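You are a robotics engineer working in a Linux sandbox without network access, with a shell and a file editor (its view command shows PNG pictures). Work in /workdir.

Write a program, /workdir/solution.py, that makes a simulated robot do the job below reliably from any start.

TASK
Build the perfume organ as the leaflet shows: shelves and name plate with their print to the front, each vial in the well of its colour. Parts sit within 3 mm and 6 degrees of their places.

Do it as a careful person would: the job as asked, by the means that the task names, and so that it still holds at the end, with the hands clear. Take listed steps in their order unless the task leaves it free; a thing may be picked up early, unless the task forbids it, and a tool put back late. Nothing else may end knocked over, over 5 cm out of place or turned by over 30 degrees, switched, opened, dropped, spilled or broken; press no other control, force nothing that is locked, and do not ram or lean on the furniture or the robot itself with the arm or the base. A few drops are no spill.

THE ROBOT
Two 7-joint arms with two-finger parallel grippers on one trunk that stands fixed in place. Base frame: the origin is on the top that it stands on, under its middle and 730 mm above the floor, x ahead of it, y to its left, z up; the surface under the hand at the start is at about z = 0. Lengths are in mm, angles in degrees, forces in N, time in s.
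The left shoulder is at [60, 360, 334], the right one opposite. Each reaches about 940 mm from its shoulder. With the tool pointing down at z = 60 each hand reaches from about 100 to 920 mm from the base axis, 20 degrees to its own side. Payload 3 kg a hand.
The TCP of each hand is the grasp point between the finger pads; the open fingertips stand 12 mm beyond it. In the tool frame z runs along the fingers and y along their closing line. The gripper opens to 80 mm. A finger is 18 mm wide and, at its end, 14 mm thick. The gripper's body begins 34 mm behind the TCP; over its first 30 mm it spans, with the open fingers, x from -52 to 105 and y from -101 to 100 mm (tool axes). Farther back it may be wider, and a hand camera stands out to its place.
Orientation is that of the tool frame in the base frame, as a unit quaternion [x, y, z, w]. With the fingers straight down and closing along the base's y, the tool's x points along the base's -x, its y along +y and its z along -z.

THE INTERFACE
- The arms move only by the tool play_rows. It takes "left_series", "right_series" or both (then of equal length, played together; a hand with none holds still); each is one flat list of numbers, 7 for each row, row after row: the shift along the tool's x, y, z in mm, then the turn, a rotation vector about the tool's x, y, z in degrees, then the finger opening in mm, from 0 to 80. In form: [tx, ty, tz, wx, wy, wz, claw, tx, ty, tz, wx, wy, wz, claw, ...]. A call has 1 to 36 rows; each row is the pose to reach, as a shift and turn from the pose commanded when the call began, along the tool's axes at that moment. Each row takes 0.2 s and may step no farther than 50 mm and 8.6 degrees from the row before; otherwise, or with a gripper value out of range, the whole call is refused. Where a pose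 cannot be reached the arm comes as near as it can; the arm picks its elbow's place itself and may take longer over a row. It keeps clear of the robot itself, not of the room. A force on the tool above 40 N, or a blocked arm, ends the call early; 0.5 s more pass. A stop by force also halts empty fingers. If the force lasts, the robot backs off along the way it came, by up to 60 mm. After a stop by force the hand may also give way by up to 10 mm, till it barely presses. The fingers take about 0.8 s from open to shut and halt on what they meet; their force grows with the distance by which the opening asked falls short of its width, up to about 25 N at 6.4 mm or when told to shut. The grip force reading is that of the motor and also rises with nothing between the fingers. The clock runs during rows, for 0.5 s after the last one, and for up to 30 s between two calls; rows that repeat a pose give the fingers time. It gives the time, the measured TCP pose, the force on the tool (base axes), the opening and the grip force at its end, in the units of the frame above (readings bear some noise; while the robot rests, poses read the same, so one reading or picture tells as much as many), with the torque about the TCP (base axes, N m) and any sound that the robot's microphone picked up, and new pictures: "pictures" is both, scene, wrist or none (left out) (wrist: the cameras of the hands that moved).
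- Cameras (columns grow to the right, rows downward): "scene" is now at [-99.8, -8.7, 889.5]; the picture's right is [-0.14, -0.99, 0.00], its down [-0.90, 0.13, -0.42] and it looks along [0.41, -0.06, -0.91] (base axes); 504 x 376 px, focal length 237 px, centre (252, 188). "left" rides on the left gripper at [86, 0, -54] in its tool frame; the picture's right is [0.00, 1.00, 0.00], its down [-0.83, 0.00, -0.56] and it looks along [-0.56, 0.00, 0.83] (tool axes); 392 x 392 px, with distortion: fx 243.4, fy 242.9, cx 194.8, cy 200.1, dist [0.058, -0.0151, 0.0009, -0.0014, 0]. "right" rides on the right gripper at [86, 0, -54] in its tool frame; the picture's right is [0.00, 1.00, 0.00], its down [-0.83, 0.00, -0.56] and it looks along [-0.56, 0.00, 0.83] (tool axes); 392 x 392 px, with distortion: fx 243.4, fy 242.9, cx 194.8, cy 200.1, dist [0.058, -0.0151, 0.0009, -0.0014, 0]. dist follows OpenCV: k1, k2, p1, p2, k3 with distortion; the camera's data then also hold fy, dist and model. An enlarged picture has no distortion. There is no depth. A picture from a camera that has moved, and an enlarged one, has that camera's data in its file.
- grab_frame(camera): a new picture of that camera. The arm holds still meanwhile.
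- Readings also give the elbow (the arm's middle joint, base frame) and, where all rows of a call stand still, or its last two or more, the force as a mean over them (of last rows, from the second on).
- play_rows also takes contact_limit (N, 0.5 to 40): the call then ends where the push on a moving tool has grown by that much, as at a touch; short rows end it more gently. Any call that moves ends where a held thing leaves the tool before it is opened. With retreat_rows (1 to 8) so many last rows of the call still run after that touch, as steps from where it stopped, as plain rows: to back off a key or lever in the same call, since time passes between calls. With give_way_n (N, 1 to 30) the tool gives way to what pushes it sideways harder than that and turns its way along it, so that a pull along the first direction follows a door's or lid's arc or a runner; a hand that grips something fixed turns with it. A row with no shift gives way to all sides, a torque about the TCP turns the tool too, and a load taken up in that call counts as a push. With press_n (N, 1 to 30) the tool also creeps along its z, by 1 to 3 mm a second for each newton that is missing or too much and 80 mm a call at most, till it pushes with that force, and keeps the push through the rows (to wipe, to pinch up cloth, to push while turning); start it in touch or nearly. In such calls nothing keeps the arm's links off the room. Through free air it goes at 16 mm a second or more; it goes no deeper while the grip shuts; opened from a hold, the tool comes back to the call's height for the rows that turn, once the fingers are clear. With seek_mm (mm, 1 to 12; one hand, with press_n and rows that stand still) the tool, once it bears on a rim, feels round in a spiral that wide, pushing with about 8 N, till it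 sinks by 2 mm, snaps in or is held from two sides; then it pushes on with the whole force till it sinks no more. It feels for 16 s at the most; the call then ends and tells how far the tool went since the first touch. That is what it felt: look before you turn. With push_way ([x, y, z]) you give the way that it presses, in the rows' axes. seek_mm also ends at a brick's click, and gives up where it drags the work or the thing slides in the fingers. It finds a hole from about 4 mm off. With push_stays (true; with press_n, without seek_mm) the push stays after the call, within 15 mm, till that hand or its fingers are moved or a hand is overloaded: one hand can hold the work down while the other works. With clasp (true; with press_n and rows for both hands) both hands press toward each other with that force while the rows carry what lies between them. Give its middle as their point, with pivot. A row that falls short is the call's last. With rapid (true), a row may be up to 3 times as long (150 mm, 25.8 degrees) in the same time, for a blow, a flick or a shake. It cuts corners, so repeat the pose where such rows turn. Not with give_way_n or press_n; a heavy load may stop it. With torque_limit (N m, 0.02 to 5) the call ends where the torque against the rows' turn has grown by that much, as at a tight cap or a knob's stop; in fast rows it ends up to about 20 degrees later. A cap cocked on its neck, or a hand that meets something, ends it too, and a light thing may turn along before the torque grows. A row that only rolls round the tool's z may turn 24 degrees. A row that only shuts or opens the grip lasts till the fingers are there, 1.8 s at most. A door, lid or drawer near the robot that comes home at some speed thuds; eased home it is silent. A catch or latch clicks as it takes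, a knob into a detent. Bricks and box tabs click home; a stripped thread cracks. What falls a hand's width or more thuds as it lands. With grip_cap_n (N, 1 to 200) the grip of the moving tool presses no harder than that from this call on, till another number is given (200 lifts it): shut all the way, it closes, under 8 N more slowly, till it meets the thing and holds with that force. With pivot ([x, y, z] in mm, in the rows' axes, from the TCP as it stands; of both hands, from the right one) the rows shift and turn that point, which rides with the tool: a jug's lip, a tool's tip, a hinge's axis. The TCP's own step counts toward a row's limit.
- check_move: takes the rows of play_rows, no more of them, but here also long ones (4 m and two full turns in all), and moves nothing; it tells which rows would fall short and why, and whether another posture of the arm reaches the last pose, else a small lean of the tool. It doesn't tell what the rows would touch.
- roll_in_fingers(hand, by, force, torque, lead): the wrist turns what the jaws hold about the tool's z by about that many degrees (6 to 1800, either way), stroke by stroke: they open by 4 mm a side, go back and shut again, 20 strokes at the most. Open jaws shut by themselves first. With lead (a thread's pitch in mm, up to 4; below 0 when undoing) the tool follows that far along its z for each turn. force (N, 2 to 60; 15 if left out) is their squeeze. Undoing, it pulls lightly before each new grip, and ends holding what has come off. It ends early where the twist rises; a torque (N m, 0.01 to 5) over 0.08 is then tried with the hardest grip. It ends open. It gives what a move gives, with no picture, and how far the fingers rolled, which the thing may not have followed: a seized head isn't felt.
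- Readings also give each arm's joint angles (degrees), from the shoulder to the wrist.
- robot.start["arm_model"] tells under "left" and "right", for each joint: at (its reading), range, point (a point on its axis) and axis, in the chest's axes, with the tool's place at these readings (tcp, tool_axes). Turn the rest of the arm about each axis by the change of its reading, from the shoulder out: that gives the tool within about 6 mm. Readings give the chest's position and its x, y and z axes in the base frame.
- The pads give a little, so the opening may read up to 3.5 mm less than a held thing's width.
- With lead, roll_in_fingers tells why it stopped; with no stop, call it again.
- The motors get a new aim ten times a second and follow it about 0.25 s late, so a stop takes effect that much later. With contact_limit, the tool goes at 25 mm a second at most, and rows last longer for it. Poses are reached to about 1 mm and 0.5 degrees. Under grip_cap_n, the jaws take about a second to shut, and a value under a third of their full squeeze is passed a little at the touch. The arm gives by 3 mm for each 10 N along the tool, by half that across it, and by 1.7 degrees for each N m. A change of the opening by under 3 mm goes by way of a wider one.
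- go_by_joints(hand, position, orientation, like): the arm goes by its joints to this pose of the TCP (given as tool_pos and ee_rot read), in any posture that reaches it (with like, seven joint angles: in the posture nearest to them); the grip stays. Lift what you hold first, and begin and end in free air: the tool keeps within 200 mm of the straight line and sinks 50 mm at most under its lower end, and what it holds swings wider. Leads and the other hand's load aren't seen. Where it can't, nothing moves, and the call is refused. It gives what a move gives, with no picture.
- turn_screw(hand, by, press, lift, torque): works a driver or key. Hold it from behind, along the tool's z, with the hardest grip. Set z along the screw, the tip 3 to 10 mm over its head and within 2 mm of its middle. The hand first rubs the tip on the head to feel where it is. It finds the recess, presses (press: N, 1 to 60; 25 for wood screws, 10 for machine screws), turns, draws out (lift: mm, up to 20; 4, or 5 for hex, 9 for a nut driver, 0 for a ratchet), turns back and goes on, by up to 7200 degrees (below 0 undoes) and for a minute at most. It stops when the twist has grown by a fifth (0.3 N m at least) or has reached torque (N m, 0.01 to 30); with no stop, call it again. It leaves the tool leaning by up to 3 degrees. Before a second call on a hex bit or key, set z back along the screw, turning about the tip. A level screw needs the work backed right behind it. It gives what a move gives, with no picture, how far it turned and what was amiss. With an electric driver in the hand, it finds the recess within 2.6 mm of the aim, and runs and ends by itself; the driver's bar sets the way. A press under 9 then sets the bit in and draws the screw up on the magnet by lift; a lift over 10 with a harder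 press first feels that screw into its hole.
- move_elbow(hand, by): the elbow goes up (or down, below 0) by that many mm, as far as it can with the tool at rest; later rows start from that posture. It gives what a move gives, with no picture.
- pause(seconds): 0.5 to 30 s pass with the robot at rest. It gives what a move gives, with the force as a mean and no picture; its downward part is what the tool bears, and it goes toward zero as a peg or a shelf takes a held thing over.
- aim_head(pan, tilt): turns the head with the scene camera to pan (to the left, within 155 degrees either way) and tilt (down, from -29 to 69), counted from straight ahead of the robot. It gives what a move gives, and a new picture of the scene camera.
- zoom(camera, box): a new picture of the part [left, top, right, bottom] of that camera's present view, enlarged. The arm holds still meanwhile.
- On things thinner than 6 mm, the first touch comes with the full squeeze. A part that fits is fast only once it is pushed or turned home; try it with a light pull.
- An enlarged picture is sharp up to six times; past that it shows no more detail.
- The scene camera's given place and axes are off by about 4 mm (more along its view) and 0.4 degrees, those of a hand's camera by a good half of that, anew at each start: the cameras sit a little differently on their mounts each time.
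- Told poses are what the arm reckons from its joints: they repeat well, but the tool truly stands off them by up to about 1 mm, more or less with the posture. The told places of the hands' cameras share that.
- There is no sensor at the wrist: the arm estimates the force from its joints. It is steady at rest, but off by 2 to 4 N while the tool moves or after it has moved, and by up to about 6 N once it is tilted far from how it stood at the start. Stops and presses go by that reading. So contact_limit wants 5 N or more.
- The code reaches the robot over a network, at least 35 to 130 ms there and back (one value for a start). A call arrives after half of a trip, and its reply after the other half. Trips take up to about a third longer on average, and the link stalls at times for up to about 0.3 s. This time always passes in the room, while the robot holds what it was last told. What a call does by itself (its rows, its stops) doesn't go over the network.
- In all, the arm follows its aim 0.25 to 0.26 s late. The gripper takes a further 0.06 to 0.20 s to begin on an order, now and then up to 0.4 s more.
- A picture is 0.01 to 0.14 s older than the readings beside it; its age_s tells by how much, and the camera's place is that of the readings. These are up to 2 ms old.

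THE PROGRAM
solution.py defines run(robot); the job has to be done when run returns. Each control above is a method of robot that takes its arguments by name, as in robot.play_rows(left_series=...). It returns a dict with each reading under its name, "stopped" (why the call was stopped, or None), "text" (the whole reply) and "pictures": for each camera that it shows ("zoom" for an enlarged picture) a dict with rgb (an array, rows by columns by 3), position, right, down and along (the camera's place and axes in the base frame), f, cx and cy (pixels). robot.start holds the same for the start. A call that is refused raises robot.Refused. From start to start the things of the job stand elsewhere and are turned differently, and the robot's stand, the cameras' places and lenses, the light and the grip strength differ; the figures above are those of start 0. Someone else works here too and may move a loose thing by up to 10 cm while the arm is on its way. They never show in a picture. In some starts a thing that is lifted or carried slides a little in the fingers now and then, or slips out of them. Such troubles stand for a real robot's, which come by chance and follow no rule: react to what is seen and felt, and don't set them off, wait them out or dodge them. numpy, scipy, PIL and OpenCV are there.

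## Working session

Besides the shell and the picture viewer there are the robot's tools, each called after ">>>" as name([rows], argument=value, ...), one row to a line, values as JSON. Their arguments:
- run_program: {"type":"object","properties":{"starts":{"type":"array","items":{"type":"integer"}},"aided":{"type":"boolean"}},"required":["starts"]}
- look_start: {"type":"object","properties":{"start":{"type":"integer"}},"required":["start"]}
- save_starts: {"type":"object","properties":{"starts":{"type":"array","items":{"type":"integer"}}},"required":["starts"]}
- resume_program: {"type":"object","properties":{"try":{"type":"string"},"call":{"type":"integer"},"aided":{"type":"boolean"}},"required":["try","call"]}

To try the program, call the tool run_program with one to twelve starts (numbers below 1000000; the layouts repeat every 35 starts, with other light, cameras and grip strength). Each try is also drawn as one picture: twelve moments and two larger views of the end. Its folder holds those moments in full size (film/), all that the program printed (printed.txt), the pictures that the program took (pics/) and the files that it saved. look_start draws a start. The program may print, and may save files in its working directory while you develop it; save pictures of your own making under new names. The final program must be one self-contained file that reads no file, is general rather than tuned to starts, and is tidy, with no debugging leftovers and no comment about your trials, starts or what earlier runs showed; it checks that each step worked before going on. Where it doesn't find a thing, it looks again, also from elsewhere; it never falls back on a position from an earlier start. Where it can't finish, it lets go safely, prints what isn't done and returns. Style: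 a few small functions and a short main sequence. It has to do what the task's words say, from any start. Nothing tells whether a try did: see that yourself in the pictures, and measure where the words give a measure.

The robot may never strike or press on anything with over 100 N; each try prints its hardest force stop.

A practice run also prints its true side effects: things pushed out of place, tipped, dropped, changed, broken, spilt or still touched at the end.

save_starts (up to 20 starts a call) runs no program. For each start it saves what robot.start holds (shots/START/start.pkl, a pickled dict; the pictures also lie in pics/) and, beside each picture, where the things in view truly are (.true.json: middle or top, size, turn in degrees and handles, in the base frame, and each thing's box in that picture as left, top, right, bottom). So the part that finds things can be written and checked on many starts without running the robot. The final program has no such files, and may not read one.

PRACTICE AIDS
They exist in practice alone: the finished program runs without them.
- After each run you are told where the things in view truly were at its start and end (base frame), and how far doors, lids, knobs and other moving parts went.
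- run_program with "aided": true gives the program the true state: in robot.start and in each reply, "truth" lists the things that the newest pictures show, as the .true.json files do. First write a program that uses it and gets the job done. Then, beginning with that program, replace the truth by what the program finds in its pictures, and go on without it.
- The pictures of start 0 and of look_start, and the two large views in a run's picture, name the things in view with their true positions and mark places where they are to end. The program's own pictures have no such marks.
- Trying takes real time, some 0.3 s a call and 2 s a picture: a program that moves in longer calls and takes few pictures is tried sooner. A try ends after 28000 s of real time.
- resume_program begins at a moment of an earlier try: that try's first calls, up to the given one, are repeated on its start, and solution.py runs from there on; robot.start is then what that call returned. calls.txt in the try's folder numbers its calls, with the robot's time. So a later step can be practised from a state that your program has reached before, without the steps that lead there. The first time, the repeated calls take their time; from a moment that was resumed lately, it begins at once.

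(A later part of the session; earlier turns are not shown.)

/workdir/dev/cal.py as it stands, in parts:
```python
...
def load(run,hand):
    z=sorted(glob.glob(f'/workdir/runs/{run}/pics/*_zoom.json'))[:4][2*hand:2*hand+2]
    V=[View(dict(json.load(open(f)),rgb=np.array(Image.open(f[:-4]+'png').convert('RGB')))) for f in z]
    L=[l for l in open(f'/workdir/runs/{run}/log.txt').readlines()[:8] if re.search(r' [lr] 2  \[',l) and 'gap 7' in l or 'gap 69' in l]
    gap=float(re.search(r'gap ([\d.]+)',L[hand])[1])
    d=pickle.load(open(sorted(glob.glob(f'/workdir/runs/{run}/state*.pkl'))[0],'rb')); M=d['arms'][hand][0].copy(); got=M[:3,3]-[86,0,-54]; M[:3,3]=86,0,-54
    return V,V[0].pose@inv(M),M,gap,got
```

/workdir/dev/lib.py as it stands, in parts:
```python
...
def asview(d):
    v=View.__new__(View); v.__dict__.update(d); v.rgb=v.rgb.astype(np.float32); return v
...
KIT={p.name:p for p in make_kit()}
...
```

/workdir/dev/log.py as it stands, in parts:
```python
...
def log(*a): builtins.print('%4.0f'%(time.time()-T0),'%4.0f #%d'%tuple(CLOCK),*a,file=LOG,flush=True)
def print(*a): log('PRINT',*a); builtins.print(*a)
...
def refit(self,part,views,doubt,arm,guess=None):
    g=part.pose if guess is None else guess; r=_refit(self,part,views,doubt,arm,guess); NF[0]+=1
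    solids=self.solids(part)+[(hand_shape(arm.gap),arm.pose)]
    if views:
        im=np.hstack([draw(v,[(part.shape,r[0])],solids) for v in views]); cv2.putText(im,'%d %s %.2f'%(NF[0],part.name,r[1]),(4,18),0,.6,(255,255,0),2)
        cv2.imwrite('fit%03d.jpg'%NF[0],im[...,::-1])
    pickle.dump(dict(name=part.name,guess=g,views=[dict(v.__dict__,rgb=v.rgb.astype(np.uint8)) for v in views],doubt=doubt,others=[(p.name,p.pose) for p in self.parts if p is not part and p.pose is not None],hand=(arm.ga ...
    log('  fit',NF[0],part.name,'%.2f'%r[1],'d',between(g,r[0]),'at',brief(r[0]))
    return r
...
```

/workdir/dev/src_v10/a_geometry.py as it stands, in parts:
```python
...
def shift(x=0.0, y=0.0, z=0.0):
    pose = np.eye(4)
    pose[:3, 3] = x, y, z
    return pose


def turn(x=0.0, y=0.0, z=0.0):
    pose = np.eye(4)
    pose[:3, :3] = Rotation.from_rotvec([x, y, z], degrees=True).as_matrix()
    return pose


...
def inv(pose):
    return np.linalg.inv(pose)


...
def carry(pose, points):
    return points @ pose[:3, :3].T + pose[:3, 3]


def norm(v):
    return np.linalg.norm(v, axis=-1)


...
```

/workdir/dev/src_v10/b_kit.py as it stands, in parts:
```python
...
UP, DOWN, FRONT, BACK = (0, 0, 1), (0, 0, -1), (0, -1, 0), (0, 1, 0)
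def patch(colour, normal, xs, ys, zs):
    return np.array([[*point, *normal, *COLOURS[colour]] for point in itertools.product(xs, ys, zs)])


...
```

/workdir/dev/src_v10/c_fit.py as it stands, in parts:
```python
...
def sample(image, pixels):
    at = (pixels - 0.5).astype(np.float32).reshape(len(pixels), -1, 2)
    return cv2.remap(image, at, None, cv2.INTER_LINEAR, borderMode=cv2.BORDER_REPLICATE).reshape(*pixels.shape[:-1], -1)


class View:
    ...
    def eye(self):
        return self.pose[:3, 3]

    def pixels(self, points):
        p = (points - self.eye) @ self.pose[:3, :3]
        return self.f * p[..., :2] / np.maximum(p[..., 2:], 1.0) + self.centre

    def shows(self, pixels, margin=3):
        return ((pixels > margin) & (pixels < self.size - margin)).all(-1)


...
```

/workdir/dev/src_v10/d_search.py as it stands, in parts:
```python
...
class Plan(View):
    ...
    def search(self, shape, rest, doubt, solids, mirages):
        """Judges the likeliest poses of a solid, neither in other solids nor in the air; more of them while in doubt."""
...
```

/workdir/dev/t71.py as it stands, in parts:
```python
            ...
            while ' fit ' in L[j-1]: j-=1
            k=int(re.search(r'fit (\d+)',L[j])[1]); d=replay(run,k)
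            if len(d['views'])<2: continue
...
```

>>> run_program(starts=[56,57,58,59,66,67,68,81])

```text
start 56: the program ran to its end; ended at 942 s after 767 calls; force stops 0; side effects: none; picture: runs/049_start56/film.png
truly, at the start (base frame, mm): organ base middle [395.0, -1.0, 8.0], turned -93.0 degrees; stepped side middle [374.0, -368.0, 52.0], turned -95.0 degrees; stepped side middle [370.0, -414.0, 52.0], turned -95.0 degrees; green organ shelf middle [188.0, 142.0, 8.0], turned 90.0 degrees; black essence vial middle [455.0, -272.0, 43.0], turned -95.0 degrees; red essence vial middle [317.0, -204.0, 43.0], turned -95.0 degrees; blue essence vial middle [378.0, -320.0, 43.0], turned -95.0 degrees; pink organ shelf middle [408.0, 317.0, 20.0], turned -92.0 degrees; pink essence vial middle [460.0, -218.0, 43.0], turned -95.0 degrees; purple essence vial middle [307.0, -314.0, 43.0], turned -95.0 degrees; white essence vial middle [383.0, -266.0, 43.0], turned -95.0 degrees; cream organ shelf middle [240.0, 351.0, 19.0], turned 162.0 degrees; yellow essence vial middle [388.0, -211.0, 43.0], turned -95.0 degrees; orange essence vial middle [450.0, -327.0, 43.0], turned -95.0 degrees; green essence vial middle [312.0, -259.0, 43.0], turned -95.0 degrees; name plate middle [491.0, 272.0, 21.0], turned -90.0 degrees
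truly, at the end (base frame, mm): organ base middle [395.0, -1.0, 8.0], turned -93.0 degrees; stepped side middle [407.0, -97.0, 54.0], turned -93.0 degrees; stepped side middle [416.0, 93.0, 54.0], turned -93.0 degrees; green organ shelf middle [367.0, 0.0, 40.0], turned -93.0 degrees; black essence vial middle [371.0, 56.0, 72.0], turned -93.0 degrees; red essence vial middle [368.0, 0.0, 72.0], turned -93.0 degrees; blue essence vial middle [364.0, -56.0, 72.0], turned -93.0 degrees; pink organ shelf middle [411.0, -2.0, 68.0], turned -93.0 degrees; pink essence vial middle [415.0, 54.0, 100.0], turned -93.0 degrees; purple essence vial middle [411.0, -2.0, 100.0], turned -93.0 degrees; white essence vial middle [408.0, -57.0, 100.0], turned -93.0 degrees; cream organ shelf middle [456.0, -3.0, 96.0], turned -93.0 degrees; yellow essence vial middle [458.0, 52.0, 128.0], turned -93.0 degrees; orange essence vial middle [455.0, -3.0, 128.0], turned -92.0 degrees; green essence vial middle [452.0, -60.0, 128.0], turned -93.0 degrees; name plate middle [324.0, 3.0, 24.0], turned -93.0 degrees
not done: []

start 57: the program ran to its end; ended at 1166 s after 872 calls; force stops 0; side effects: none; picture: runs/049_start57/film.png
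truly, at the start (base frame, mm): organ base middle [387.0, 66.0, 8.0], turned -86.0 degrees; stepped side middle [323.0, -318.0, 52.0], turned -111.0 degrees; stepped side middle [307.0, -362.0, 52.0], turned -111.0 degrees; green organ shelf middle [337.0, 348.0, 20.0], turned -88.0 degrees; black essence vial middle [427.0, -248.0, 43.0], turned -111.0 degrees; red essence vial middle [311.0, -145.0, 43.0], turned -111.0 degrees; blue essence vial middle [340.0, -274.0, 43.0], turned -111.0 degrees; pink organ shelf middle [422.0, 398.0, 20.0], turned 91.0 degrees; pink essence vial middle [446.0, -196.0, 43.0], turned -111.0 degrees; purple essence vial middle [273.0, -248.0, 43.0], turned -111.0 degrees; white essence vial middle [359.0, -222.0, 43.0], turned -111.0 degrees; cream organ shelf middle [238.0, 414.0, 20.0], turned 105.0 degrees; yellow essence vial middle [379.0, -171.0, 43.0], turned -111.0 degrees; orange essence vial middle [407.0, -299.0, 43.0], turned -111.0 degrees; green essence vial middle [292.0, -197.0, 43.0], turned -111.0 degrees; name plate middle [477.0, 353.0, 21.0], turned -88.0 degrees
truly, at the end (base frame, mm): organ base middle [387.0, 66.0, 8.0], turned -86.0 degrees; stepped side middle [408.0, -28.0, 54.0], turned -86.0 degrees; green organ shelf middle [359.0, 65.0, 40.0], turned -86.0 degrees; black essence vial middle [356.0, 121.0, 72.0], turned -87.0 degrees; red essence vial middle [360.0, 64.0, 72.0], turned -87.0 degrees; blue essence vial middle [363.0, 10.0, 72.0], turned -141.0 degrees; pink organ shelf middle [403.0, 67.0, 68.0], turned -87.0 degrees; pink essence vial middle [401.0, 122.0, 100.0], turned -87.0 degrees; purple essence vial middle [403.0, 66.0, 100.0], turned -87.0 degrees; white essence vial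 middle [407.0, 11.0, 100.0], turned -87.0 degrees; cream organ shelf middle [447.0, 69.0, 96.0], turned -86.0 degrees; yellow essence vial middle [443.0, 125.0, 128.0], turned -86.0 degrees; orange essence vial middle [447.0, 69.0, 128.0], turned -87.0 degrees; green essence vial middle [451.0, 13.0, 128.0], turned -87.0 degrees; name plate middle [315.0, 62.0, 24.0], turned -86.0 degrees
the blue vial has slipped
not done: []

start 58: the program ran to its end; ended at 1266 s after 958 calls; force stops 0; side effects: none; picture: runs/049_start58/film.png
truly, at the start (base frame, mm): organ base middle [257.0, 33.0, 8.0], turned 3.0 degrees; stepped side middle [370.0, -312.0, 52.0], turned -80.0 degrees; stepped side middle [378.0, -357.0, 52.0], turned -80.0 degrees; green organ shelf middle [341.0, 300.0, 20.0], turned -91.0 degrees; black essence vial middle [423.0, -198.0, 43.0], turned -80.0 degrees; red essence vial middle [272.0, -169.0, 43.0], turned -80.0 degrees; blue essence vial middle [362.0, -265.0, 43.0], turned -80.0 degrees; pink organ shelf middle [411.0, 299.0, 20.0], turned -91.0 degrees; pink essence vial middle [413.0, -144.0, 43.0], turned -80.0 degrees; purple essence vial middle [291.0, -277.0, 43.0], turned -80.0 degrees; white essence vial middle [352.0, -211.0, 43.0], turned -80.0 degrees; cream organ shelf middle [227.0, 307.0, 19.0], turned -123.0 degrees; yellow essence vial middle [343.0, -156.0, 43.0], turned -80.0 degrees; orange essence vial middle [433.0, -252.0, 43.0], turned -80.0 degrees; green essence vial middle [281.0, -223.0, 43.0], turned -80.0 degrees; name plate middle [481.0, 298.0, 21.0], turned -91.0 degrees
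truly, at the end (base frame, mm): organ base middle [335.0, 34.0, 8.0], turned 3.0 degrees; stepped side middle [240.0, 46.0, 54.0], turned 3.0 degrees; green organ shelf middle [337.0, 6.0, 40.0], turned 3.0 degrees; black essence vial middle [281.0, 4.0, 72.0], turned 3.0 degrees; red essence vial middle [337.0, 6.0, 72.0], turned 3.0 degrees; blue essence vial middle [392.0, 9.0, 72.0], turned 7.0 degrees; pink organ shelf middle [335.0, 50.0, 68.0], turned 3.0 degrees; pink essence vial middle [278.0, 47.0, 100.0], turned 3.0 degrees; purple essence vial middle [334.0, 50.0, 100.0], turned 3.0 degrees; white essence vial middle [390.0, 52.0, 100.0], turned 3.0 degrees; cream organ shelf middle [333.0, 94.0, 96.0], turned 3.0 degrees; yellow essence vial middle [277.0, 91.0, 128.0], turned 3.0 degrees; orange essence vial middle [333.0, 94.0, 128.0], turned 11.0 degrees; green essence vial middle [389.0, 96.0, 128.0], turned 3.0 degrees; name plate middle [339.0, -38.0, 24.0], turned -177.0 degrees
stopped in row 25 (left hand): the held thing left the tool; the commanded pose is now the measured one
not done: []

start 59: the program ran to its end; ended at 1171 s after 896 calls; force stops 0; side effects: none; picture: runs/049_start59/film.png
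truly, at the start (base frame, mm): organ base middle [308.0, -5.0, 8.0], turned 178.0 degrees; stepped side middle [263.0, -350.0, 52.0], turned -114.0 degrees; stepped side middle [244.0, -392.0, 52.0], turned -114.0 degrees; green organ shelf middle [298.0, 265.0, 20.0], turned -90.0 degrees; black essence vial middle [370.0, -286.0, 43.0], turned -114.0 degrees; red essence vial middle [261.0, -177.0, 43.0], turned -114.0 degrees; blue essence vial middle [282.0, -307.0, 43.0], turned -114.0 degrees; pink organ shelf middle [132.0, 76.0, 8.0], turned -84.0 degrees; pink essence vial middle [393.0, -235.0, 43.0], turned -114.0 degrees; purple essence vial middle [217.0, -277.0, 43.0], turned -114.0 degrees; white essence vial middle [305.0, -256.0, 43.0], turned -114.0 degrees; cream organ shelf middle [213.0, 349.0, 20.0], turned 76.0 degrees; yellow essence vial middle [327.0, -206.0, 43.0], turned -114.0 degrees; orange essence vial middle [348.0, -336.0, 43.0], turned -114.0 degrees; green essence vial middle [239.0, -227.0, 43.0], turned -114.0 degrees; name plate middle [438.0, 265.0, 21.0], turned -90.0 degrees
truly, at the end (base frame, mm): organ base middle [308.0, -5.0, 8.0], turned 178.0 degrees; stepped side middle [403.0, -25.0, 54.0], turned 178.0 degrees; stepped side middle [213.0, -18.0, 54.0], turned 178.0 degrees; green organ shelf middle [310.0, 23.0, 40.0], turned 178.0 degrees; black essence vial middle [366.0, 21.0, 72.0], turned 169.0 degrees; red essence vial middle [310.0, 22.0, 72.0], turned 178.0 degrees; blue essence vial middle [254.0, 24.0, 72.0], turned 178.0 degrees; pink organ shelf middle [307.0, -21.0, 68.0], turned 178.0 degrees; pink essence vial middle [363.0, -24.0, 100.0], turned 178.0 degrees; purple essence vial middle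 [308.0, -21.0, 100.0], turned 178.0 degrees; white essence vial middle [252.0, -20.0, 100.0], turned 178.0 degrees; cream organ shelf middle [306.0, -65.0, 96.0], turned 178.0 degrees; yellow essence vial middle [362.0, -68.0, 128.0], turned 178.0 degrees; orange essence vial middle [307.0, -65.0, 128.0], turned 178.0 degrees; green essence vial middle [250.0, -63.0, 128.0], turned 177.0 degrees; name plate middle [311.0, 67.0, 24.0], turned 178.0 degrees
stopped in row 9 (left hand): the held thing left the tool; the commanded pose is now the measured one
not done: []

start 66: the program ran to its end; ended at 983 s after 796 calls; force stops 0; side effects: none; picture: runs/049_start66/film.png
truly, at the start (base frame, mm): organ base middle [382.0, -7.0, 8.0], turned -91.0 degrees; stepped side middle [327.0, -361.0, 52.0], turned -104.0 degrees; stepped side middle [316.0, -406.0, 52.0], turned -104.0 degrees; green organ shelf middle [409.0, 256.0, 20.0], turned 103.0 degrees; black essence vial middle [422.0, -278.0, 43.0], turned -104.0 degrees; red essence vial middle [295.0, -191.0, 43.0], turned -104.0 degrees; blue essence vial middle [339.0, -314.0, 43.0], turned -104.0 degrees; pink organ shelf middle [197.0, 216.0, 8.0], turned 89.0 degrees; pink essence vial middle [435.0, -225.0, 43.0], turned -104.0 degrees; purple essence vial middle [269.0, -297.0, 43.0], turned -104.0 degrees; white essence vial middle [352.0, -261.0, 43.0], turned -104.0 degrees; cream organ shelf middle [296.0, 265.0, 20.0], turned 93.0 degrees; yellow essence vial middle [365.0, -208.0, 43.0], turned -104.0 degrees; orange essence vial middle [409.0, -332.0, 43.0], turned -104.0 degrees; green essence vial middle [282.0, -244.0, 43.0], turned -104.0 degrees; name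 plate middle [488.0, 265.0, 21.0], turned -90.0 degrees
truly, at the end (base frame, mm): organ base middle [383.0, -7.0, 8.0], turned -91.0 degrees; stepped side middle [401.0, 88.0, 54.0], turned -91.0 degrees; stepped side middle [398.0, -102.0, 54.0], turned -91.0 degrees; green organ shelf middle [355.0, -7.0, 40.0], turned -91.0 degrees; black essence vial middle [355.0, 49.0, 72.0], turned -90.0 degrees; red essence vial middle [356.0, -7.0, 72.0], turned -90.0 degrees; blue essence vial middle [355.0, -63.0, 72.0], turned -91.0 degrees; pink organ shelf middle [400.0, -7.0, 68.0], turned -91.0 degrees; pink essence vial middle [401.0, 49.0, 100.0], turned -90.0 degrees; purple essence vial middle [399.0, -7.0, 100.0], turned -90.0 degrees; white essence vial middle [399.0, -63.0, 100.0], turned -91.0 degrees; cream organ shelf middle [444.0, -7.0, 96.0], turned -91.0 degrees; yellow essence vial middle [445.0, 48.0, 128.0], turned -90.0 degrees; orange essence vial middle [444.0, -7.0, 128.0], turned -97.0 degrees; green essence vial middle [443.0, -63.0, 128.0], turned -90.0 degrees; name plate middle [311.0, -5.0, 24.0], turned -91.0 degrees
stopped in row 5 (right hand): the held thing left the tool; the commanded pose is now the measured one
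the teal shelf cannot be got into a good grip
not done: []

start 67: the program ran to its end; ended at 871 s after 720 calls; force stops 0; side effects: none; picture: runs/049_start67/film.png
truly, at the start (base frame, mm): organ base middle [396.0, -3.0, 8.0], turned -97.0 degrees; stepped side middle [348.0, -366.0, 52.0], turned -102.0 degrees; stepped side middle [338.0, -410.0, 52.0], turned -102.0 degrees; green organ shelf middle [345.0, 270.0, 20.0], turned -89.0 degrees; black essence vial middle [440.0, -280.0, 43.0], turned -102.0 degrees; red essence vial middle [311.0, -196.0, 43.0], turned -102.0 degrees; blue essence vial middle [358.0, -319.0, 43.0], turned -102.0 degrees; pink organ shelf middle [415.0, 272.0, 20.0], turned -89.0 degrees; pink essence vial middle [452.0, -227.0, 43.0], turned -102.0 degrees; purple essence vial middle [288.0, -303.0, 43.0], turned -102.0 degrees; white essence vial middle [370.0, -265.0, 43.0], turned -102.0 degrees; cream organ shelf middle [233.0, 205.0, 17.0], turned 95.0 degrees; yellow essence vial middle [382.0, -211.0, 43.0], turned -102.0 degrees; orange essence vial middle [428.0, -334.0, 43.0], turned -102.0 degrees; green essence vial middle [300.0, -249.0, 43.0], turned -102.0 degrees; name plate middle [485.0, 274.0, 21.0], turned -89.0 degrees
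truly, at the end (base frame, mm): organ base middle [396.0, -3.0, 8.0], turned -97.0 degrees; stepped side middle [424.0, 89.0, 54.0], turned -97.0 degrees; stepped side middle [400.0, -100.0, 54.0], turned -97.0 degrees; green organ shelf middle [368.0, 1.0, 40.0], turned -97.0 degrees; black essence vial middle [375.0, 56.0, 72.0], turned -97.0 degrees; red essence vial middle [369.0, 0.0, 72.0], turned -96.0 degrees; blue essence vial middle [362.0, -55.0, 72.0], turned -96.0 degrees; pink organ shelf middle [412.0, -5.0, 68.0], turned -97.0 degrees; pink essence vial middle [419.0, 51.0, 100.0], turned -96.0 degrees; purple essence vial middle [411.0, -5.0, 100.0], turned -96.0 degrees; white essence vial middle [406.0, -60.0, 100.0], turned -96.0 degrees; cream organ shelf middle [456.0, -10.0, 96.0], turned -98.0 degrees; yellow essence vial middle [464.0, 44.0, 128.0], turned -97.0 degrees; orange essence vial middle [456.0, -11.0, 128.0], turned -97.0 degrees; green essence vial middle [448.0, -66.0, 128.0], turned -97.0 degrees; name plate middle [325.0, 6.0, 24.0], turned -97.0 degrees
not done: []

start 68: the program ran to its end; ended at 894 s after 751 calls; force stops 0; side effects: none; picture: runs/049_start68/film.png
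truly, at the start (base frame, mm): organ base middle [337.0, -9.0, 8.0], turned -95.0 degrees; stepped side middle [321.0, -352.0, 52.0], turned -78.0 degrees; stepped side middle [331.0, -397.0, 52.0], turned -78.0 degrees; green organ shelf middle [290.0, 259.0, 20.0], turned -89.0 degrees; black essence vial middle [370.0, -236.0, 43.0], turned -78.0 degrees; red essence vial middle [218.0, -212.0, 43.0], turned -78.0 degrees; blue essence vial middle [311.0, -305.0, 43.0], turned -78.0 degrees; pink organ shelf middle [360.0, 261.0, 20.0], turned -89.0 degrees; pink essence vial middle [359.0, -182.0, 43.0], turned -78.0 degrees; purple essence vial middle [241.0, -320.0, 43.0], turned -78.0 degrees; white essence vial middle [300.0, -251.0, 43.0], turned -78.0 degrees; cream organ shelf middle [182.0, 153.0, 17.0], turned 90.0 degrees; yellow essence vial middle [288.0, -197.0, 43.0], turned -78.0 degrees; orange essence vial middle [382.0, -290.0, 43.0], turned -78.0 degrees; green essence vial middle [229.0, -266.0, 43.0], turned -78.0 degrees; name plate middle [430.0, 263.0, 21.0], turned -89.0 degrees
truly, at the end (base frame, mm): organ base middle [338.0, -9.0, 8.0], turned -95.0 degrees; stepped side middle [346.0, -105.0, 54.0], turned -95.0 degrees; stepped side middle [362.0, 84.0, 54.0], turned -95.0 degrees; green organ shelf middle [310.0, -6.0, 40.0], turned -95.0 degrees; black essence vial middle [315.0, 49.0, 72.0], turned -94.0 degrees; red essence vial middle [310.0, -7.0, 72.0], turned -94.0 degrees; blue essence vial middle [306.0, -62.0, 72.0], turned -94.0 degrees; pink organ shelf middle [354.0, -11.0, 68.0], turned -95.0 degrees; pink essence vial middle [360.0, 45.0, 100.0], turned -94.0 degrees; purple essence vial middle [354.0,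 -11.0, 100.0], turned -95.0 degrees; white essence vial middle [349.0, -67.0, 100.0], turned -94.0 degrees; cream organ shelf middle [397.0, -14.0, 96.0], turned -95.0 degrees; yellow essence vial middle [402.0, 41.0, 128.0], turned -95.0 degrees; orange essence vial middle [397.0, -15.0, 128.0], turned -95.0 degrees; green essence vial middle [392.0, -71.0, 128.0], turned -95.0 degrees; name plate middle [266.0, -3.0, 24.0], turned -95.0 degrees
not done: []

start 81: the program ran to its end; ended at 1050 s after 816 calls; force stops 0; side effects: none; picture: runs/049_start81/film.png
truly, at the start (base frame, mm): organ base middle [313.0, 2.0, 8.0], turned 1.0 degrees; stepped side middle [367.0, -338.0, 52.0], turned -87.0 degrees; stepped side middle [370.0, -384.0, 52.0], turned -87.0 degrees; green organ shelf middle [342.0, 257.0, 20.0], turned -94.0 degrees; black essence vial middle [434.0, -232.0, 43.0], turned -87.0 degrees; red essence vial middle [287.0, -184.0, 43.0], turned -87.0 degrees; blue essence vial middle [365.0, -290.0, 43.0], turned -87.0 degrees; pink organ shelf middle [412.0, 253.0, 20.0], turned -94.0 degrees; pink essence vial middle [431.0, -177.0, 43.0], turned -87.0 degrees; purple essence vial middle [293.0, -294.0, 43.0], turned -87.0 degrees; white essence vial middle [362.0, -235.0, 43.0], turned -87.0 degrees; cream organ shelf middle [218.0, 342.0, 17.0], turned -140.0 degrees; yellow essence vial middle [359.0, -180.0, 43.0], turned -87.0 degrees; orange essence vial middle [437.0, -287.0, 43.0], turned -87.0 degrees; green essence vial middle [290.0, -239.0, 43.0], turned -87.0 degrees; name plate middle [482.0, 248.0, 21.0], turned -94.0 degrees
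truly, at the end (base frame, mm): organ base middle [313.0, 2.0, 8.0], turned 1.0 degrees; stepped side middle [408.0, 20.0, 54.0], turned 1.0 degrees; stepped side middle [218.0, 16.0, 54.0], turned 1.0 degrees; green organ shelf middle [314.0, -26.0, 40.0], turned 1.0 degrees; black essence vial middle [258.0, -27.0, 72.0], turned 13.0 degrees; red essence vial middle [314.0, -27.0, 72.0], turned 2.0 degrees; blue essence vial middle [370.0, -25.0, 72.0], turned 2.0 degrees; pink organ shelf middle [312.0, 17.0, 68.0], turned 1.0 degrees; pink essence vial middle [257.0, 15.0, 100.0], turned 2.0 degrees; purple essence vial middle [312.0, 17.0, 100.0], turned 2.0 degrees; white essence vial middle [369.0, 18.0, 100.0], turned 2.0 degrees; cream organ shelf middle [312.0, 62.0, 96.0], turned 2.0 degrees; yellow essence vial middle [257.0, 61.0, 128.0], turned 8.0 degrees; orange essence vial middle [312.0, 62.0, 128.0], turned 2.0 degrees; green essence vial middle [368.0, 63.0, 128.0], turned 2.0 degrees; name plate middle [315.0, -70.0, 24.0], turned 1.0 degrees
stopped in row 14 (left hand): the held thing left the tool; the commanded pose is now the measured one
the black vial has slipped
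not done: []
```

```bash
cd /workdir; awk '/install name plate/{f=1} f' runs/049_start58/log.txt | grep -v "seen\|END" | cut -c1-190 | grep -v "^ *[0-9]* *[0-9]* #[0-9]* *[lr] .*err \[[^]]*\] *$" | head -90; for s in 56 57 58 59 66 67 68 81; do echo $s $(grep -v END runs/049_start$s/log.txt | tail -1 | cut -c1-20); done
```

```text
1971 1008 #814 install name plate
1971 1008 #814 route name plate
1974 1008 #816   -> left [-66.   0.  36.  -0. -34.  -0.] 
1987 1022 #820     l 5  [515.7, 363.5, 124.8] gap 15.6 F [-0.7, -1.0, -2.8]  err [ 0.4 -0.1  0. ]  [-130, -23, 120, 137, 66, 63, 30]
1991 1026 #826   fit 228 name plate 0.94 d [-0.18  1.48 -0.19 -0.68  0.38  0.32] at [480.8 298.3   3.7 -90.9   0.1]
1993 1026 #828 pick left name plate
1996 1029 #832   fit 229 name plate 1.00 d [ 0.35 -0.19  0.01  0.04 -0.04 -0.01] at [480.6 297.9   3.7 -90.9   0.1]
2003 1036 #836 put left
2012 1042 #838     l 28  [348.5, 205.7, 219.9] gap 0.0 F [-1.3, -0.8, -2.2] heard: thud | stopped in row 25 (left hand): the held thing left the tool; the commanded pose is now the measured 
2012 1042 #838 PRINT stopped in row 25 (left hand): the held thing left the tool; the commanded pose is now the measured one
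2013 1043 #839 survey 3
2022 1050 #841     l 29  [218.9, 799.4, 421.3] gap 0.0 F [-0.1, 0.6, -1.6]  err [-1.1 -0.6  1.3]  [-157, 64, 120, 119, -53, 100, 33]
2023 1051 #842     elbow l [-157.   64.  120.  119.  -53.  100.   33.] [-163.   56.  119.  120.  -46.   94.   28.] [ 0.06  0.31 -0.   -0.1  -0.06  0.16]
2073 1082 #848     l 21  [431.7, 360.4, 329.3] gap 0.0 F [1.2, 2.4, -2.3]  err [ 1.7  0.5 -0.7]  [-105, 70, 122, 145, -53, 90, -44]
2085 1087 #856   NOTE hand plans 1
2085 1087 #856   NOTE name plate [297.1 254.8  11.7 -12.1  88.3] False
2085 1087 #856 install name plate
2085 1087 #856 route name plate
2091 1094 #857     elbow l [-105.   70.  122.  145.  -53.   90.  -44.] [-157.   34.  158.  149.  -13.   63.  -79.] [-0.2   0.2   0.3   0.04 -0.01  0.06]
2103 1104 #859     l 34  [219.7, 799.8, 420.7] gap 0.0 F [0.7, -0.8, -2.6]  err [-0.3 -0.2  0.7]  [-157, 63, 120, 119, -52, 100, 32]
2104 1106 #860     elbow l [-157.   63.  120.  119.  -52.  100.   32.] [-163.   55.  119.  120.  -46.   93.   28.] [ 0.22 -0.01 -0.3   0.   -0.   -0.  ]
2113 1106 #867   -> right [ 20.  11.  17. -90.  -0.  -0.] ('NOTE spot', array([440.,   0., 308., 180.,   0.]))
2124 1120 #870     r 16  [320.2, 268.8, 108.6] gap 46.0 F [-1.4, 0.4, -1.4]  err [0.1 0.2 0.8]  [27, 55, 52, 92, -51, 61, -73]
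2131 1124 #876   fit 230 name plate 1.00 d [ 0.5   2.48  0.76  1.22  0.76 -2.25] at [297.3 254.1  14.2 -11.4  89.5]
2133 1124 #878 pick right name plate
2138 1128 #882   fit 231 name plate 0.98 d [-0.97 -0.78 -0.1   0.05  0.01 -0.67] at [296.4 254.3  13.4 -11.3  89.5]
2145 1136 #886 hand_over right
2161 1145 #889     r 5  [418.9, -11.1, 325.0] gap 32.7 F [-1.3, -1.1, 1.8]  err [-0.9  0.6  0.2]  [-67, 58, 100, 148, 88, 25, -65]
2163 1146 #891   fit 232 name plate 0.94 d [ 0.19  0.83 -0.46  0.06  0.04  0.43] at [ 439.    -0.3  307.7 -179.5    0.2]
2163 1146 #891   fit 233 name plate 0.99 d [ 0.31  0.96 -0.45  0.07  0.03  0.5 ] at [ 438.9   -0.4  307.7 -179.4    0.1]
2163 1146 #891   fit 234 name plate 0.99 d [ 0.34  0.98 -0.44  0.07  0.03  0.52] at [ 438.9   -0.4  307.7 -179.4    0.1]
2167 1146 #892 pick left name plate
2186 1159 #895     l 16  [349.0, -0.9, 380.3] gap 16.1 F [-0.1, 0.7, -1.4]  err [ 1.3  0.6 -0.7]  [-59, 41, 130, 140, -67, 76, -80]
2188 1160 #897   fit 235 name plate 0.99 d [ 0.34  1.08 -0.03 -0.01 -0.06  0.16] at [ 438.6   -1.5  307.7 -179.3    0.1]
2201 1170 #902     r 16  [419.0, -101.2, 324.4] gap 45.8 F [-0.3, -1.5, 0.4]  err [-0.2  0.2 -0. ]  [-88, 56, 103, 156, 70, 34, -50]
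2221 1180 #904     r 35  [218.8, -799.9, 418.5] gap 45.8 F [-2.1, 0.4, -2.0]  err [-1.2  0.1 -1.5]  [-157, 64, 119, 119, -52, 100, 32]
2222 1181 #905     elbow r [-157.   64.  119.  119.  -52.  100.   32.] [-163.   55.  119.  120.  -46.   93.   28.] [-0.15  1.07  0.   -0.    0.   -0.1 ]
2226 1183 #906 route name plate
2228 1185 #907     elbow l [-59.  40. 127. 138. -68.  74. -81.] [-99.  23. 158. 140. -49.  54. -92.] [-0.25  0.1   0.19  0.    0.    0.  ]
2229 1185 #908   -> left [  66.2     0.48   36.27  -52.76   -0.   -172.05] 
2229 1185 #908 put left
2239 1193 #911     l 8  [404.7, -41.8, 118.2] gap 5.0 F [-0.1, -0.2, -1.5]  err [ 0.1 -0.3  0.2]  [-101, -40, 139, 103, 38, 85, 27]
2242 1194 #913   fit 236 organ 0.84 d [ 0.76  0.01 -0.86 -0.39 -0.15  0.13] at [335.6  34.3  -0.5   2.8   0.4]
2245 1196 #915   fit 237 name plate 0.98 d [-0.08  0.6  -0.03 -0.09 -0.06 -0.06] at [338.3 -37.4  82.6   2.7  12. ]
2245 1196 #915   fit 238 name plate 0.98 d [-0.03  0.55 -0.16 -0.16 -0.4  -0.05] at [338.3 -37.4  82.4   2.6  12. ]
2245 1196 #915   fit 239 name plate 0.98 d [ 0.79  0.54 -0.83 -0.14 -6.02  0.05] at [339.1 -37.2  81.8   1.6  13.4]
2252 1200 #918   fit 240 organ 0.94 d [-0.21  0.13  0.34 -0.27 -0.07  0.2 ] at [335.3  34.4  -0.1   3.    0.3]
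2254 1202 #920   fit 241 name plate 1.00 d [-0.08 -0.06 -0.01  0.03 -0.07  0.03] at [338.8 -37.   29.8   2.7  12.1]
2255 1202 #920   fit 242 name plate 1.00 d [-0.05 -0.06 -0.11  0.04 -0.42  0.04] at [338.8 -37.   29.7   2.7  12.1]
2255 1202 #920   fit 243 name plate 0.97 d [ 0.15 -0.03  0.21  0.05 -5.39  0.12] at [339.  -37.   30.    1.7  13.3]
2286 1216 #928     l 12  [405.6, -42.0, 47.3] gap 5.0 F [-8.8, 1.9, 0.7]  err [-1.1  0.1  0.1]  [-101, -50, 140, 101, 45, 82, 22]
2299 1226 #939   fit 244 name plate 0.99 d [ 0.54  0.85  0.52  1.52 -0.27 -0.39] at [339.6 -36.7   7.4   2.6   1.5]
2299 1226 #939   fit 245 name plate 0.94 d [ 0.58  3.36 -8.95 -2.84 -0.43 -0.33] at [339.4 -32.2   7.8   2.6   9.2]
2299 1226 #939   sits [ 0.54  0.85  0.52  1.52 -0.27 -0.39]
2299 1226 #939 survey 4
2310 1234 #941     l 34  [219.2, 800.4, 418.3] gap 16.1 F [0.6, -0.6, -3.5]  err [-0.8  0.4 -1.7]  [-98, -18, 25, 124, 8, 74, -17]
2311 1235 #942     elbow l [-98. -18.  25. 124.   8.  74. -17.] [-98. -18.  25. 124.   8.  74. -17.] [-0.01 -0.22  0.1  -0.   -0.   -0.  ]
2322 1235 #946   NOTE name plate [339.1 -37.5   6.9   3.    0. ] False
2322 1235 #946 install name plate
2339 1253 #949     l 2  [407.6, -75.4, 124.9] gap 16.1 F [-1.1, -1.6, -2.0]  err [-0.   0.2 -0. ]  [1, 52, 54, 98, -19, 79, 69]
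2344 1256 #955   fit 246 name plate 0.96 d [ 0.61 -0.48  0.72 -0.73 -0.31 -0.43] at [339.7 -38.    7.6   2.5   0.8]
2344 1256 #955   fit 247 name plate 0.91 d [ 0.66  2.89 -8.69 -3.76 -0.44 -0.37] at [339.5 -32.7   8.    2.5   8.3]
2344 1256 #955   sits [ 0.61 -0.48  0.72 -0.73 -0.31 -0.43]
2344 1256 #955 clear_away
2352 1265 #957     l 34  [221.1, 800.4, 420.5] gap 16.1 F [-0.2, -0.1, -2.2]  err [1.1 0.4 0.5]  [-156, 64, 120, 119, -53, 100, 32]
2354 1266 #958     elbow l [-156.   64.  120.  119.  -53.  100.   32.] [-164.   53.  119.  120.  -45.   92.   26.] [-0.1  -0.17  0.   -0.06  0.1  -0.  ]
2354 1266 #958 PRINT not done: []
56 1760 942 #767 PRINT
57 2235 1166 #872 PRINT
58 2354 1266 #958 PRINT
59 2158 1171 #896 PRINT
66 1796 983 #796 PRINT
67 1586 871 #720 PRINT
68 1640 894 #751 PRINT
81 1905 1050 #816 PRINT
```

```bash
cd /workdir/dev; sed -n 1,62p log.py | grep -n "pkl" ; python3 - <<'EOF'
import cv2,numpy as np
ims=[cv2.imread(f'/workdir/runs/049_start58/fit{k}.jpg') for k in (230,246)]
ims=[cv2.resize(i,(int(i.shape[1]*390/i.shape[0]),390)) for i in ims]
cv2.imwrite('m.png',np.hstack(ims))
EOF
cat > t95.py <<'EOF'
from lib import *
import re
shape=KIT['name plate'].shape
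about=shift(*shape.middle)
TW=[np.eye(4),about@turn(y=180)@inv(about),turn(z=180),about@turn(x=180)@inv(about)]
XS=np.linspace(-60,60,13)
SP=np.vstack([patch('enamel',FRONT,XS,[-3],(15,29.5)),patch('gold',FRONT,XS,[-3],(3,7.5)),patch('gold',BACK,XS,[3],(4,15,29.5))])
for f in sorted(glob.glob('/workdir/runs/04[789]_start*/log.txt')):
    L=[l for l in open(f) if re.search(r'fit \d+ name plate',l)]
    if not L: continue
    for l in (L[0],L[-2]) if len(L)>3 else L[:1]:
        k=int(re.search(r'fit (\d+)',l).group(1)); d=pickle.load(open(f.replace('log.txt','fit%03d.pkl'%k),'rb'))
        if l is L[0] and 'start20' in f: print(d.keys() if isinstance(d,dict) else [type(x) for x in d])
        break
    break
EOF
python3 t95.py; grep -n "def fit\|fit%03d" -A3 log.py | head -30
```

```text
26:    pickle.dump(dict(name=part.name,guess=g,views=[dict(v.__dict__,rgb=v.rgb.astype(np.uint8)) for v in views],doubt=doubt,others=[(p.name,p.pose) for p in self.parts if p is not part and p.pose is not None],hand=(arm.gap,arm.pose),result=r),open('fit%03d.pkl'%NF[0],'wb'))
37:        pickle.dump(dict(name='organ',built=[p.name for p in b.built],guess=guess,views=[dict(v.__dict__,rgb=v.rgb.astype(np.uint8)) for v in views],doubt=doubt,others=[(p.name,p.pose) for p in b.parts if not p.done and p.pose is not None],hand=(arm.gap,arm.pose),result=r),open('fit%03d.pkl'%NF[0],'wb'))
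51:            pickle.dump(dict(views=plan.raw,before=before,after=state(self),truth=dict(TRUTH)),open(n+'.pkl','wb'))
dict_keys(['name', 'guess', 'views', 'doubt', 'others', 'hand', 'result'])
25:        cv2.imwrite('fit%03d.jpg'%NF[0],im[...,::-1])
26:    pickle.dump(dict(name=part.name,guess=g,views=[dict(v.__dict__,rgb=v.rgb.astype(np.uint8)) for v in views],doubt=doubt,others=[(p.name,p.pose) for p in self.parts if p is not part and p.pose is not None],hand=(arm.gap,arm.pose),result=r),open('fit%03d.pkl'%NF[0],'wb'))
27-    log('  fit',NF[0],part.name,'%.2f'%r[1],'d',between(g,r[0]),'at',brief(r[0]))
28-    return r
29-Lookout.refit=refit
--
31:def fit(shape,guess,views,doubt,solids=()):
32-    r=_fit(shape,guess,views,doubt,solids)
33-    import sys
34-    if sys._getframe(1).f_code.co_name=='sight_seat':
35:        NF[0]+=1; im=draw(views[0],[(shape,r[0])],solids); cv2.putText(im,'%d organ %.2f'%(NF[0],r[1]),(4,18),0,.6,(255,255,0),2); cv2.imwrite('fit%03d.jpg'%NF[0],im[...,::-1])
36-        b=sys._getframe(1).f_locals['self']; arm=sys._getframe(1).f_locals['arm']
37:        pickle.dump(dict(name='organ',built=[p.name for p in b.built],guess=guess,views=[dict(v.__dict__,rgb=v.rgb.astype(np.uint8)) for v in views],doubt=doubt,others=[(p.name,p.pose) for p in b.parts if not p.done and p.pose is not None],hand=(arm.gap,arm.pose),result=r),open('fit%03d.pkl'%NF[0],'wb'))
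38-        log('  fit',NF[0],'organ','%.2f'%r[1],'d',between(guess,r[0]),'at',brief(r[0]))
39-    return r
40-_Plan=Plan.__init__
```

View /workdir/dev/m.png

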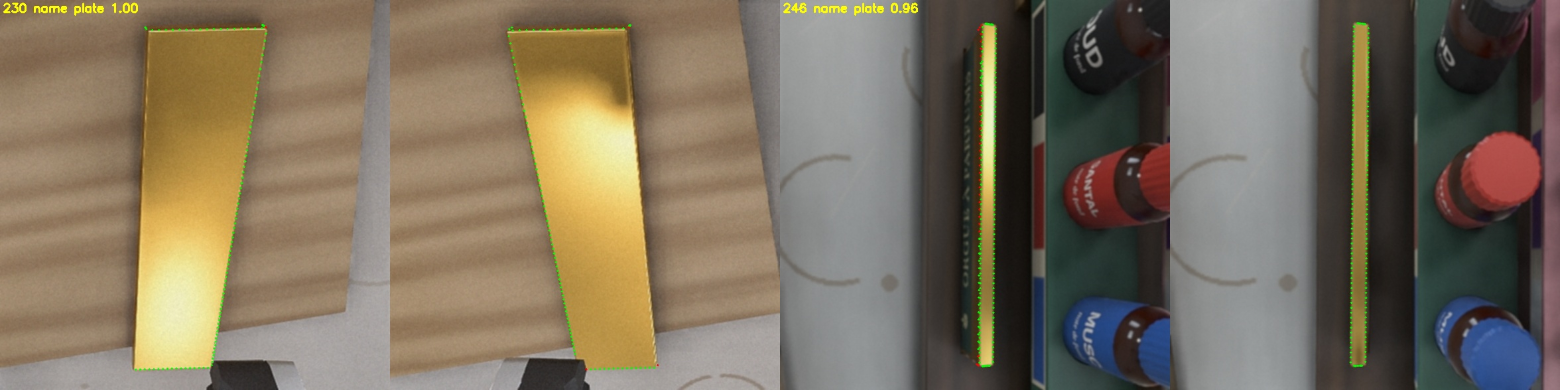

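```bash
cd /workdir/dev; cat > t95.py <<'EOF'
from lib import *
import re
shape=KIT['name plate'].shape
XS=np.linspace(-62,62,32)
def stats(pose,views):
    out=[]
    for v in views:
        e=carry(inv(pose),v.eye); 
        if e[1]>-15: continue
        rows=[]
        for z in (34.0,30,28,26,24,20,16,13):
            px=v.pixels(carry(pose,np.c_[XS,0*XS-(3 if z<34 else 0),0*XS+z])); ok=v.shows(px)
            rgb=np.median(sample(v.rgb,px[ok]),0); rows.append(np.log((rgb[0]+4)/(rgb[1]+4)))
        out.append((int(e[1]),int(e[2]),(np.array(rows)*100).round().astype(int).tolist()))
    return out
for f in sorted(glob.glob('/workdir/runs/04[5789]_start*/log.txt')):
    L=[l for l in open(f) if re.search(r'fit \d+ name plate',l)]
    for l in (L[0],L[-2]) if len(L)>3 else L[:1]:
        k=int(re.search(r'fit (\d+)',l).group(1))
        try: d=pickle.load(open(f.replace('log.txt','fit%03d.pkl'%k),'rb'))
        except FileNotFoundError: continue
        if len(d['views'])>1 and d['result'][1]>.7: print(f[14:25],'pick' if l is L[0] else 'slot',stats(d['result'][0],[asview(v) for v in d['views']]))
EOF
python3 t95.py
```

```text
045_start41 pick [(-46, 216, [21, -9, -18, -18, -13, -13, -16, -5])]
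045_start41 slot [(-64, 211, [3, -18, -22, -22, -15, -11, -18, -15])]
047_start20 pick [(-31, 214, [10, 5, 0, -2, -3, 2, 1, 2])]
047_start20 slot [(-55, 211, [21, -17, -21, -20, -18, -11, -12, -16])]
047_start49 pick [(-34, 215, [11, 10, 1, -6, -3, -3, 2, 11])]
047_start49 slot [(-59, 213, [11, -14, -24, -22, -21, -8, -13, -15])]
047_start50 pick [(-33, 209, [1, 11, 3, 0, 0, 2, 2, 9])]
047_start50 slot [(-62, 203, [21, 41, 45, 44, 42, 42, 45, 41])]
047_start52 pick [(-37, 218, [9, 9, 4, 1, -1, 3, 8, 20])]
047_start52 slot [(-63, 212, [17, -3, -10, -7, -8, -11, -2, 2])]
047_start53 pick [(-32, 214, [0, 14, 3, -1, 0, 4, 2, 9])]
047_start53 slot [(-57, 212, [26, -17, -22, -22, -17, -5, -9, -16])]
048_start25 pick [(-25, 217, [12, 14, 8, 4, 1, 0, 1, 5])]
048_start25 slot [(-25, 219, [20, 6, 0, -8, -10, -7, -5, -6])]
048_start26 pick [(-34, 215, [12, 15, 4, 2, 1, 5, 7, 11])]
048_start26 slot [(-53, 212, [26, -13, -17, -17, -15, -9, -3, -11])]
048_start27 pick [(-32, 216, [3, 15, 6, 1, 1, 4, 6, 10])]
048_start27 slot [(-61, 211, [8, -10, -15, -16, -13, -5, -13, -6])]
048_start28 pick [(-33, 215, [13, 19, 11, 5, 3, 4, 10, 16])]
048_start28 slot [(-51, 213, [27, -7, -13, -15, -13, 0, -5, -7])]
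048_start29 pick [(-36, 212, [0, 7, -2, -6, -5, -4, -1, 7])]
048_start29 slot [(-60, 208, [22, -24, -27, -27, -18, -14, -14, -19])]
048_start30 pick [(-32, 213, [0, 13, 5, 2, 2, 1, 5, 13])]
048_start30 slot [(-62, 207, [1, 1, -8, -7, -5, -3, -5, -3])]
048_start32 pick [(-30, 215, [5, 18, 11, 4, -1, 4, 3, 8])]
048_start34 pick [(-29, 214, [10, 15, 8, 2, 0, -1, 4, 12])]
048_start34 slot [(-57, 210, [13, -9, -21, -20, -16, -8, -12, -12])]
049_start56 pick [(-33, 213, [9, 20, 11, 5, 7, 4, 10, 14])]
049_start56 slot [(-58, 209, [16, -5, -13, -14, -8, -6, -5, -1])]
049_start57 pick [(-31, 217, [6, 15, 5, -1, -4, 1, 1, 2])]
049_start57 slot [(-27, 219, [19, -3, -10, -16, -16, -10, -13, -7])]
049_start58 pick [(-38, 211, [1, 13, 5, 0, -2, 0, 3, 10])]
049_start58 slot [(-61, 205, [15, 31, 28, 22, 10, -18, -14, -10])]
049_start59 pick [(-31, 217, [14, 11, 1, -3, -7, -3, 3, 8])]
049_start59 slot [(-51, 213, [22, -6, -14, -16, -15, -6, -4, -8])]
049_start66 pick [(-31, 216, [-1, 11, 3, 1, 1, 0, 1, 5])]
049_start66 slot [(-70, 208, [-1, -16, -19, -19, -17, -15, -17, -7])]
049_start67 pick [(-37, 214, [2, 13, 5, 1, 3, 4, 5, 13])]
049_start67 slot [(-62, 210, [5, -11, -16, -14, -14, -8, -13, -9])]
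049_start68 pick [(-29, 214, [12, 21, 11, 4, 0, 5, 7, 16])]
049_start68 slot [(-63, 209, [15, -9, -15, -15, -13, -4, -11, 8])]
049_start81 pick [(-37, 211, [7, 12, 3, -1, -1, 1, 7, 21])]
049_start81 slot [(-59, 207, [23, -13, -18, -20, -14, -7, -9, -12])]
```

```bash
cd /workdir/dev; awk '/install name plate/{f=1} f' ../runs/047_start50/log.txt | grep -E "fit |NOTE|->|PRINT|pick|hand_over|set_down" | cut -c1-130 | head -14; cat > t96.py <<'EOF'
from lib import *
import re
from scipy.ndimage import gaussian_filter1d as g1
XS=np.arange(-45,46,1.0)
def stats(pose,views):
    out=[]
    for v in views:
        e=carry(inv(pose),v.eye); s=abs(e[1])/norm(e)
        if s<.08: continue
        rows=[];red=[]
        for z in (29,27,22,17,12,7):
            px=np.array([v.pixels(carry(pose,np.c_[XS,0*XS+3*np.sign(e[1]),0*XS+z+d])) for d in (-2,-1,0,1,2)])
            rgb=sample(v.rgb,px).mean(0); l=np.log(rgb.mean(1)+8); rows.append(np.median(np.abs(g1(l,.7)-g1(l,3)))); m=np.median(rgb,0); red.append(np.log((m[0]+4)/(m[1]+4)))
        out.append((round(float(e[1]/norm(e)),2),(np.array(rows)*1000).round().astype(int).tolist(),(np.array(red)*100).round().astype(int).tolist()))
    return out
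for f in sorted(glob.glob('/workdir/runs/04[5-9]_start*/log.txt')):
    L=[l for l in open(f) if re.search(r'fit \d+ name plate',l)]
    flat=[l for l in L if abs(abs(float(l.split()[-1].strip(']')))-90)<20][:1]
    for l in ([L[-2]] if len(L)>3 else [])+flat:
        k=int(re.search(r'fit (\d+)',l).group(1))
        try: d=pickle.load(open(f.replace('log.txt','fit%03d.pkl'%k),'rb'))
        except FileNotFoundError: continue
        if d['result'][1]>.7: print(f[14:25],'flat' if l in flat else 'slot',stats(d['result'][0],[asview(v) for v in d['views']]))
EOF
python3 t96.py
```

```text
1948 1103 #820   -> left [-66.   0.  36.  -0. -34.  -0.] 
1966 1121 #830   fit 239 name plate 0.88 d [-1.15  0.04  1.61  0.39  0.78  1.09] at [488.5 269.5   4.2 -89.1   1. ]
1968 1121 #832 pick left name plate
1972 1125 #836   fit 240 name plate 1.00 d [ 0.05  0.14 -0.16  0.05 -0.03  0.02] at [488.6 269.5   4.  -89.1   1.1]
1991 1139 #842 PRINT stopped in row 28 (left hand): the held thing left the tool; the commanded pose is now the measured one
2124 1211 #873   NOTE hand plans 2
2124 1211 #873   NOTE name plate [303.1 159.1  11.8 164.7  86.7] False
2161 1240 #883   -> right [ 20.  11.  17. -90.  -0.  -0.] ('NOTE spot', array([440.,   0., 308., 180.,   0.]))
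2176 1257 #892   fit 241 name plate 0.95 d [-1.18  0.25  0.82  1.14 -0.41 -0.15] at [304.4 159.6  12.1 164.3  87.9]
2177 1257 #894 pick right name plate
2180 1260 #898   fit 242 name plate 0.92 d [-0.59  0.15 -0.29  0.02 -0.17 -0.42] at [304.9 159.1  12.2 164.1  87.9]
2189 1268 #902 hand_over right
2199 1274 #906   fit 243 name plate 0.92 d [ 0.6   1.24 -0.05  0.23  0.09  0.18] at [ 440.1   -1.3  307.7 -180.     0.2]
2199 1274 #906   fit 244 name plate 0.94 d [ 0.79  1.44 -0.03  0.24  0.06  0.29] at [ 440.    -1.5  307.8 -179.9    0.3]
045_start41 slot [(-0.29, [4, 6, 111, 88, 7, 8], [-18, -21, -10, -12, -5, 31])]
Traceback (most recent call last):
  File "/workdir/dev/t96.py", line 18, in <module>
    flat=[l for l in L if abs(abs(float(l.split()[-1].strip(']')))-90)<20][:1]
                                  ~~~~~^^^^^^^^^^^^^^^^^^^^^^^^^^
ValueError: could not convert string to float: ''
```

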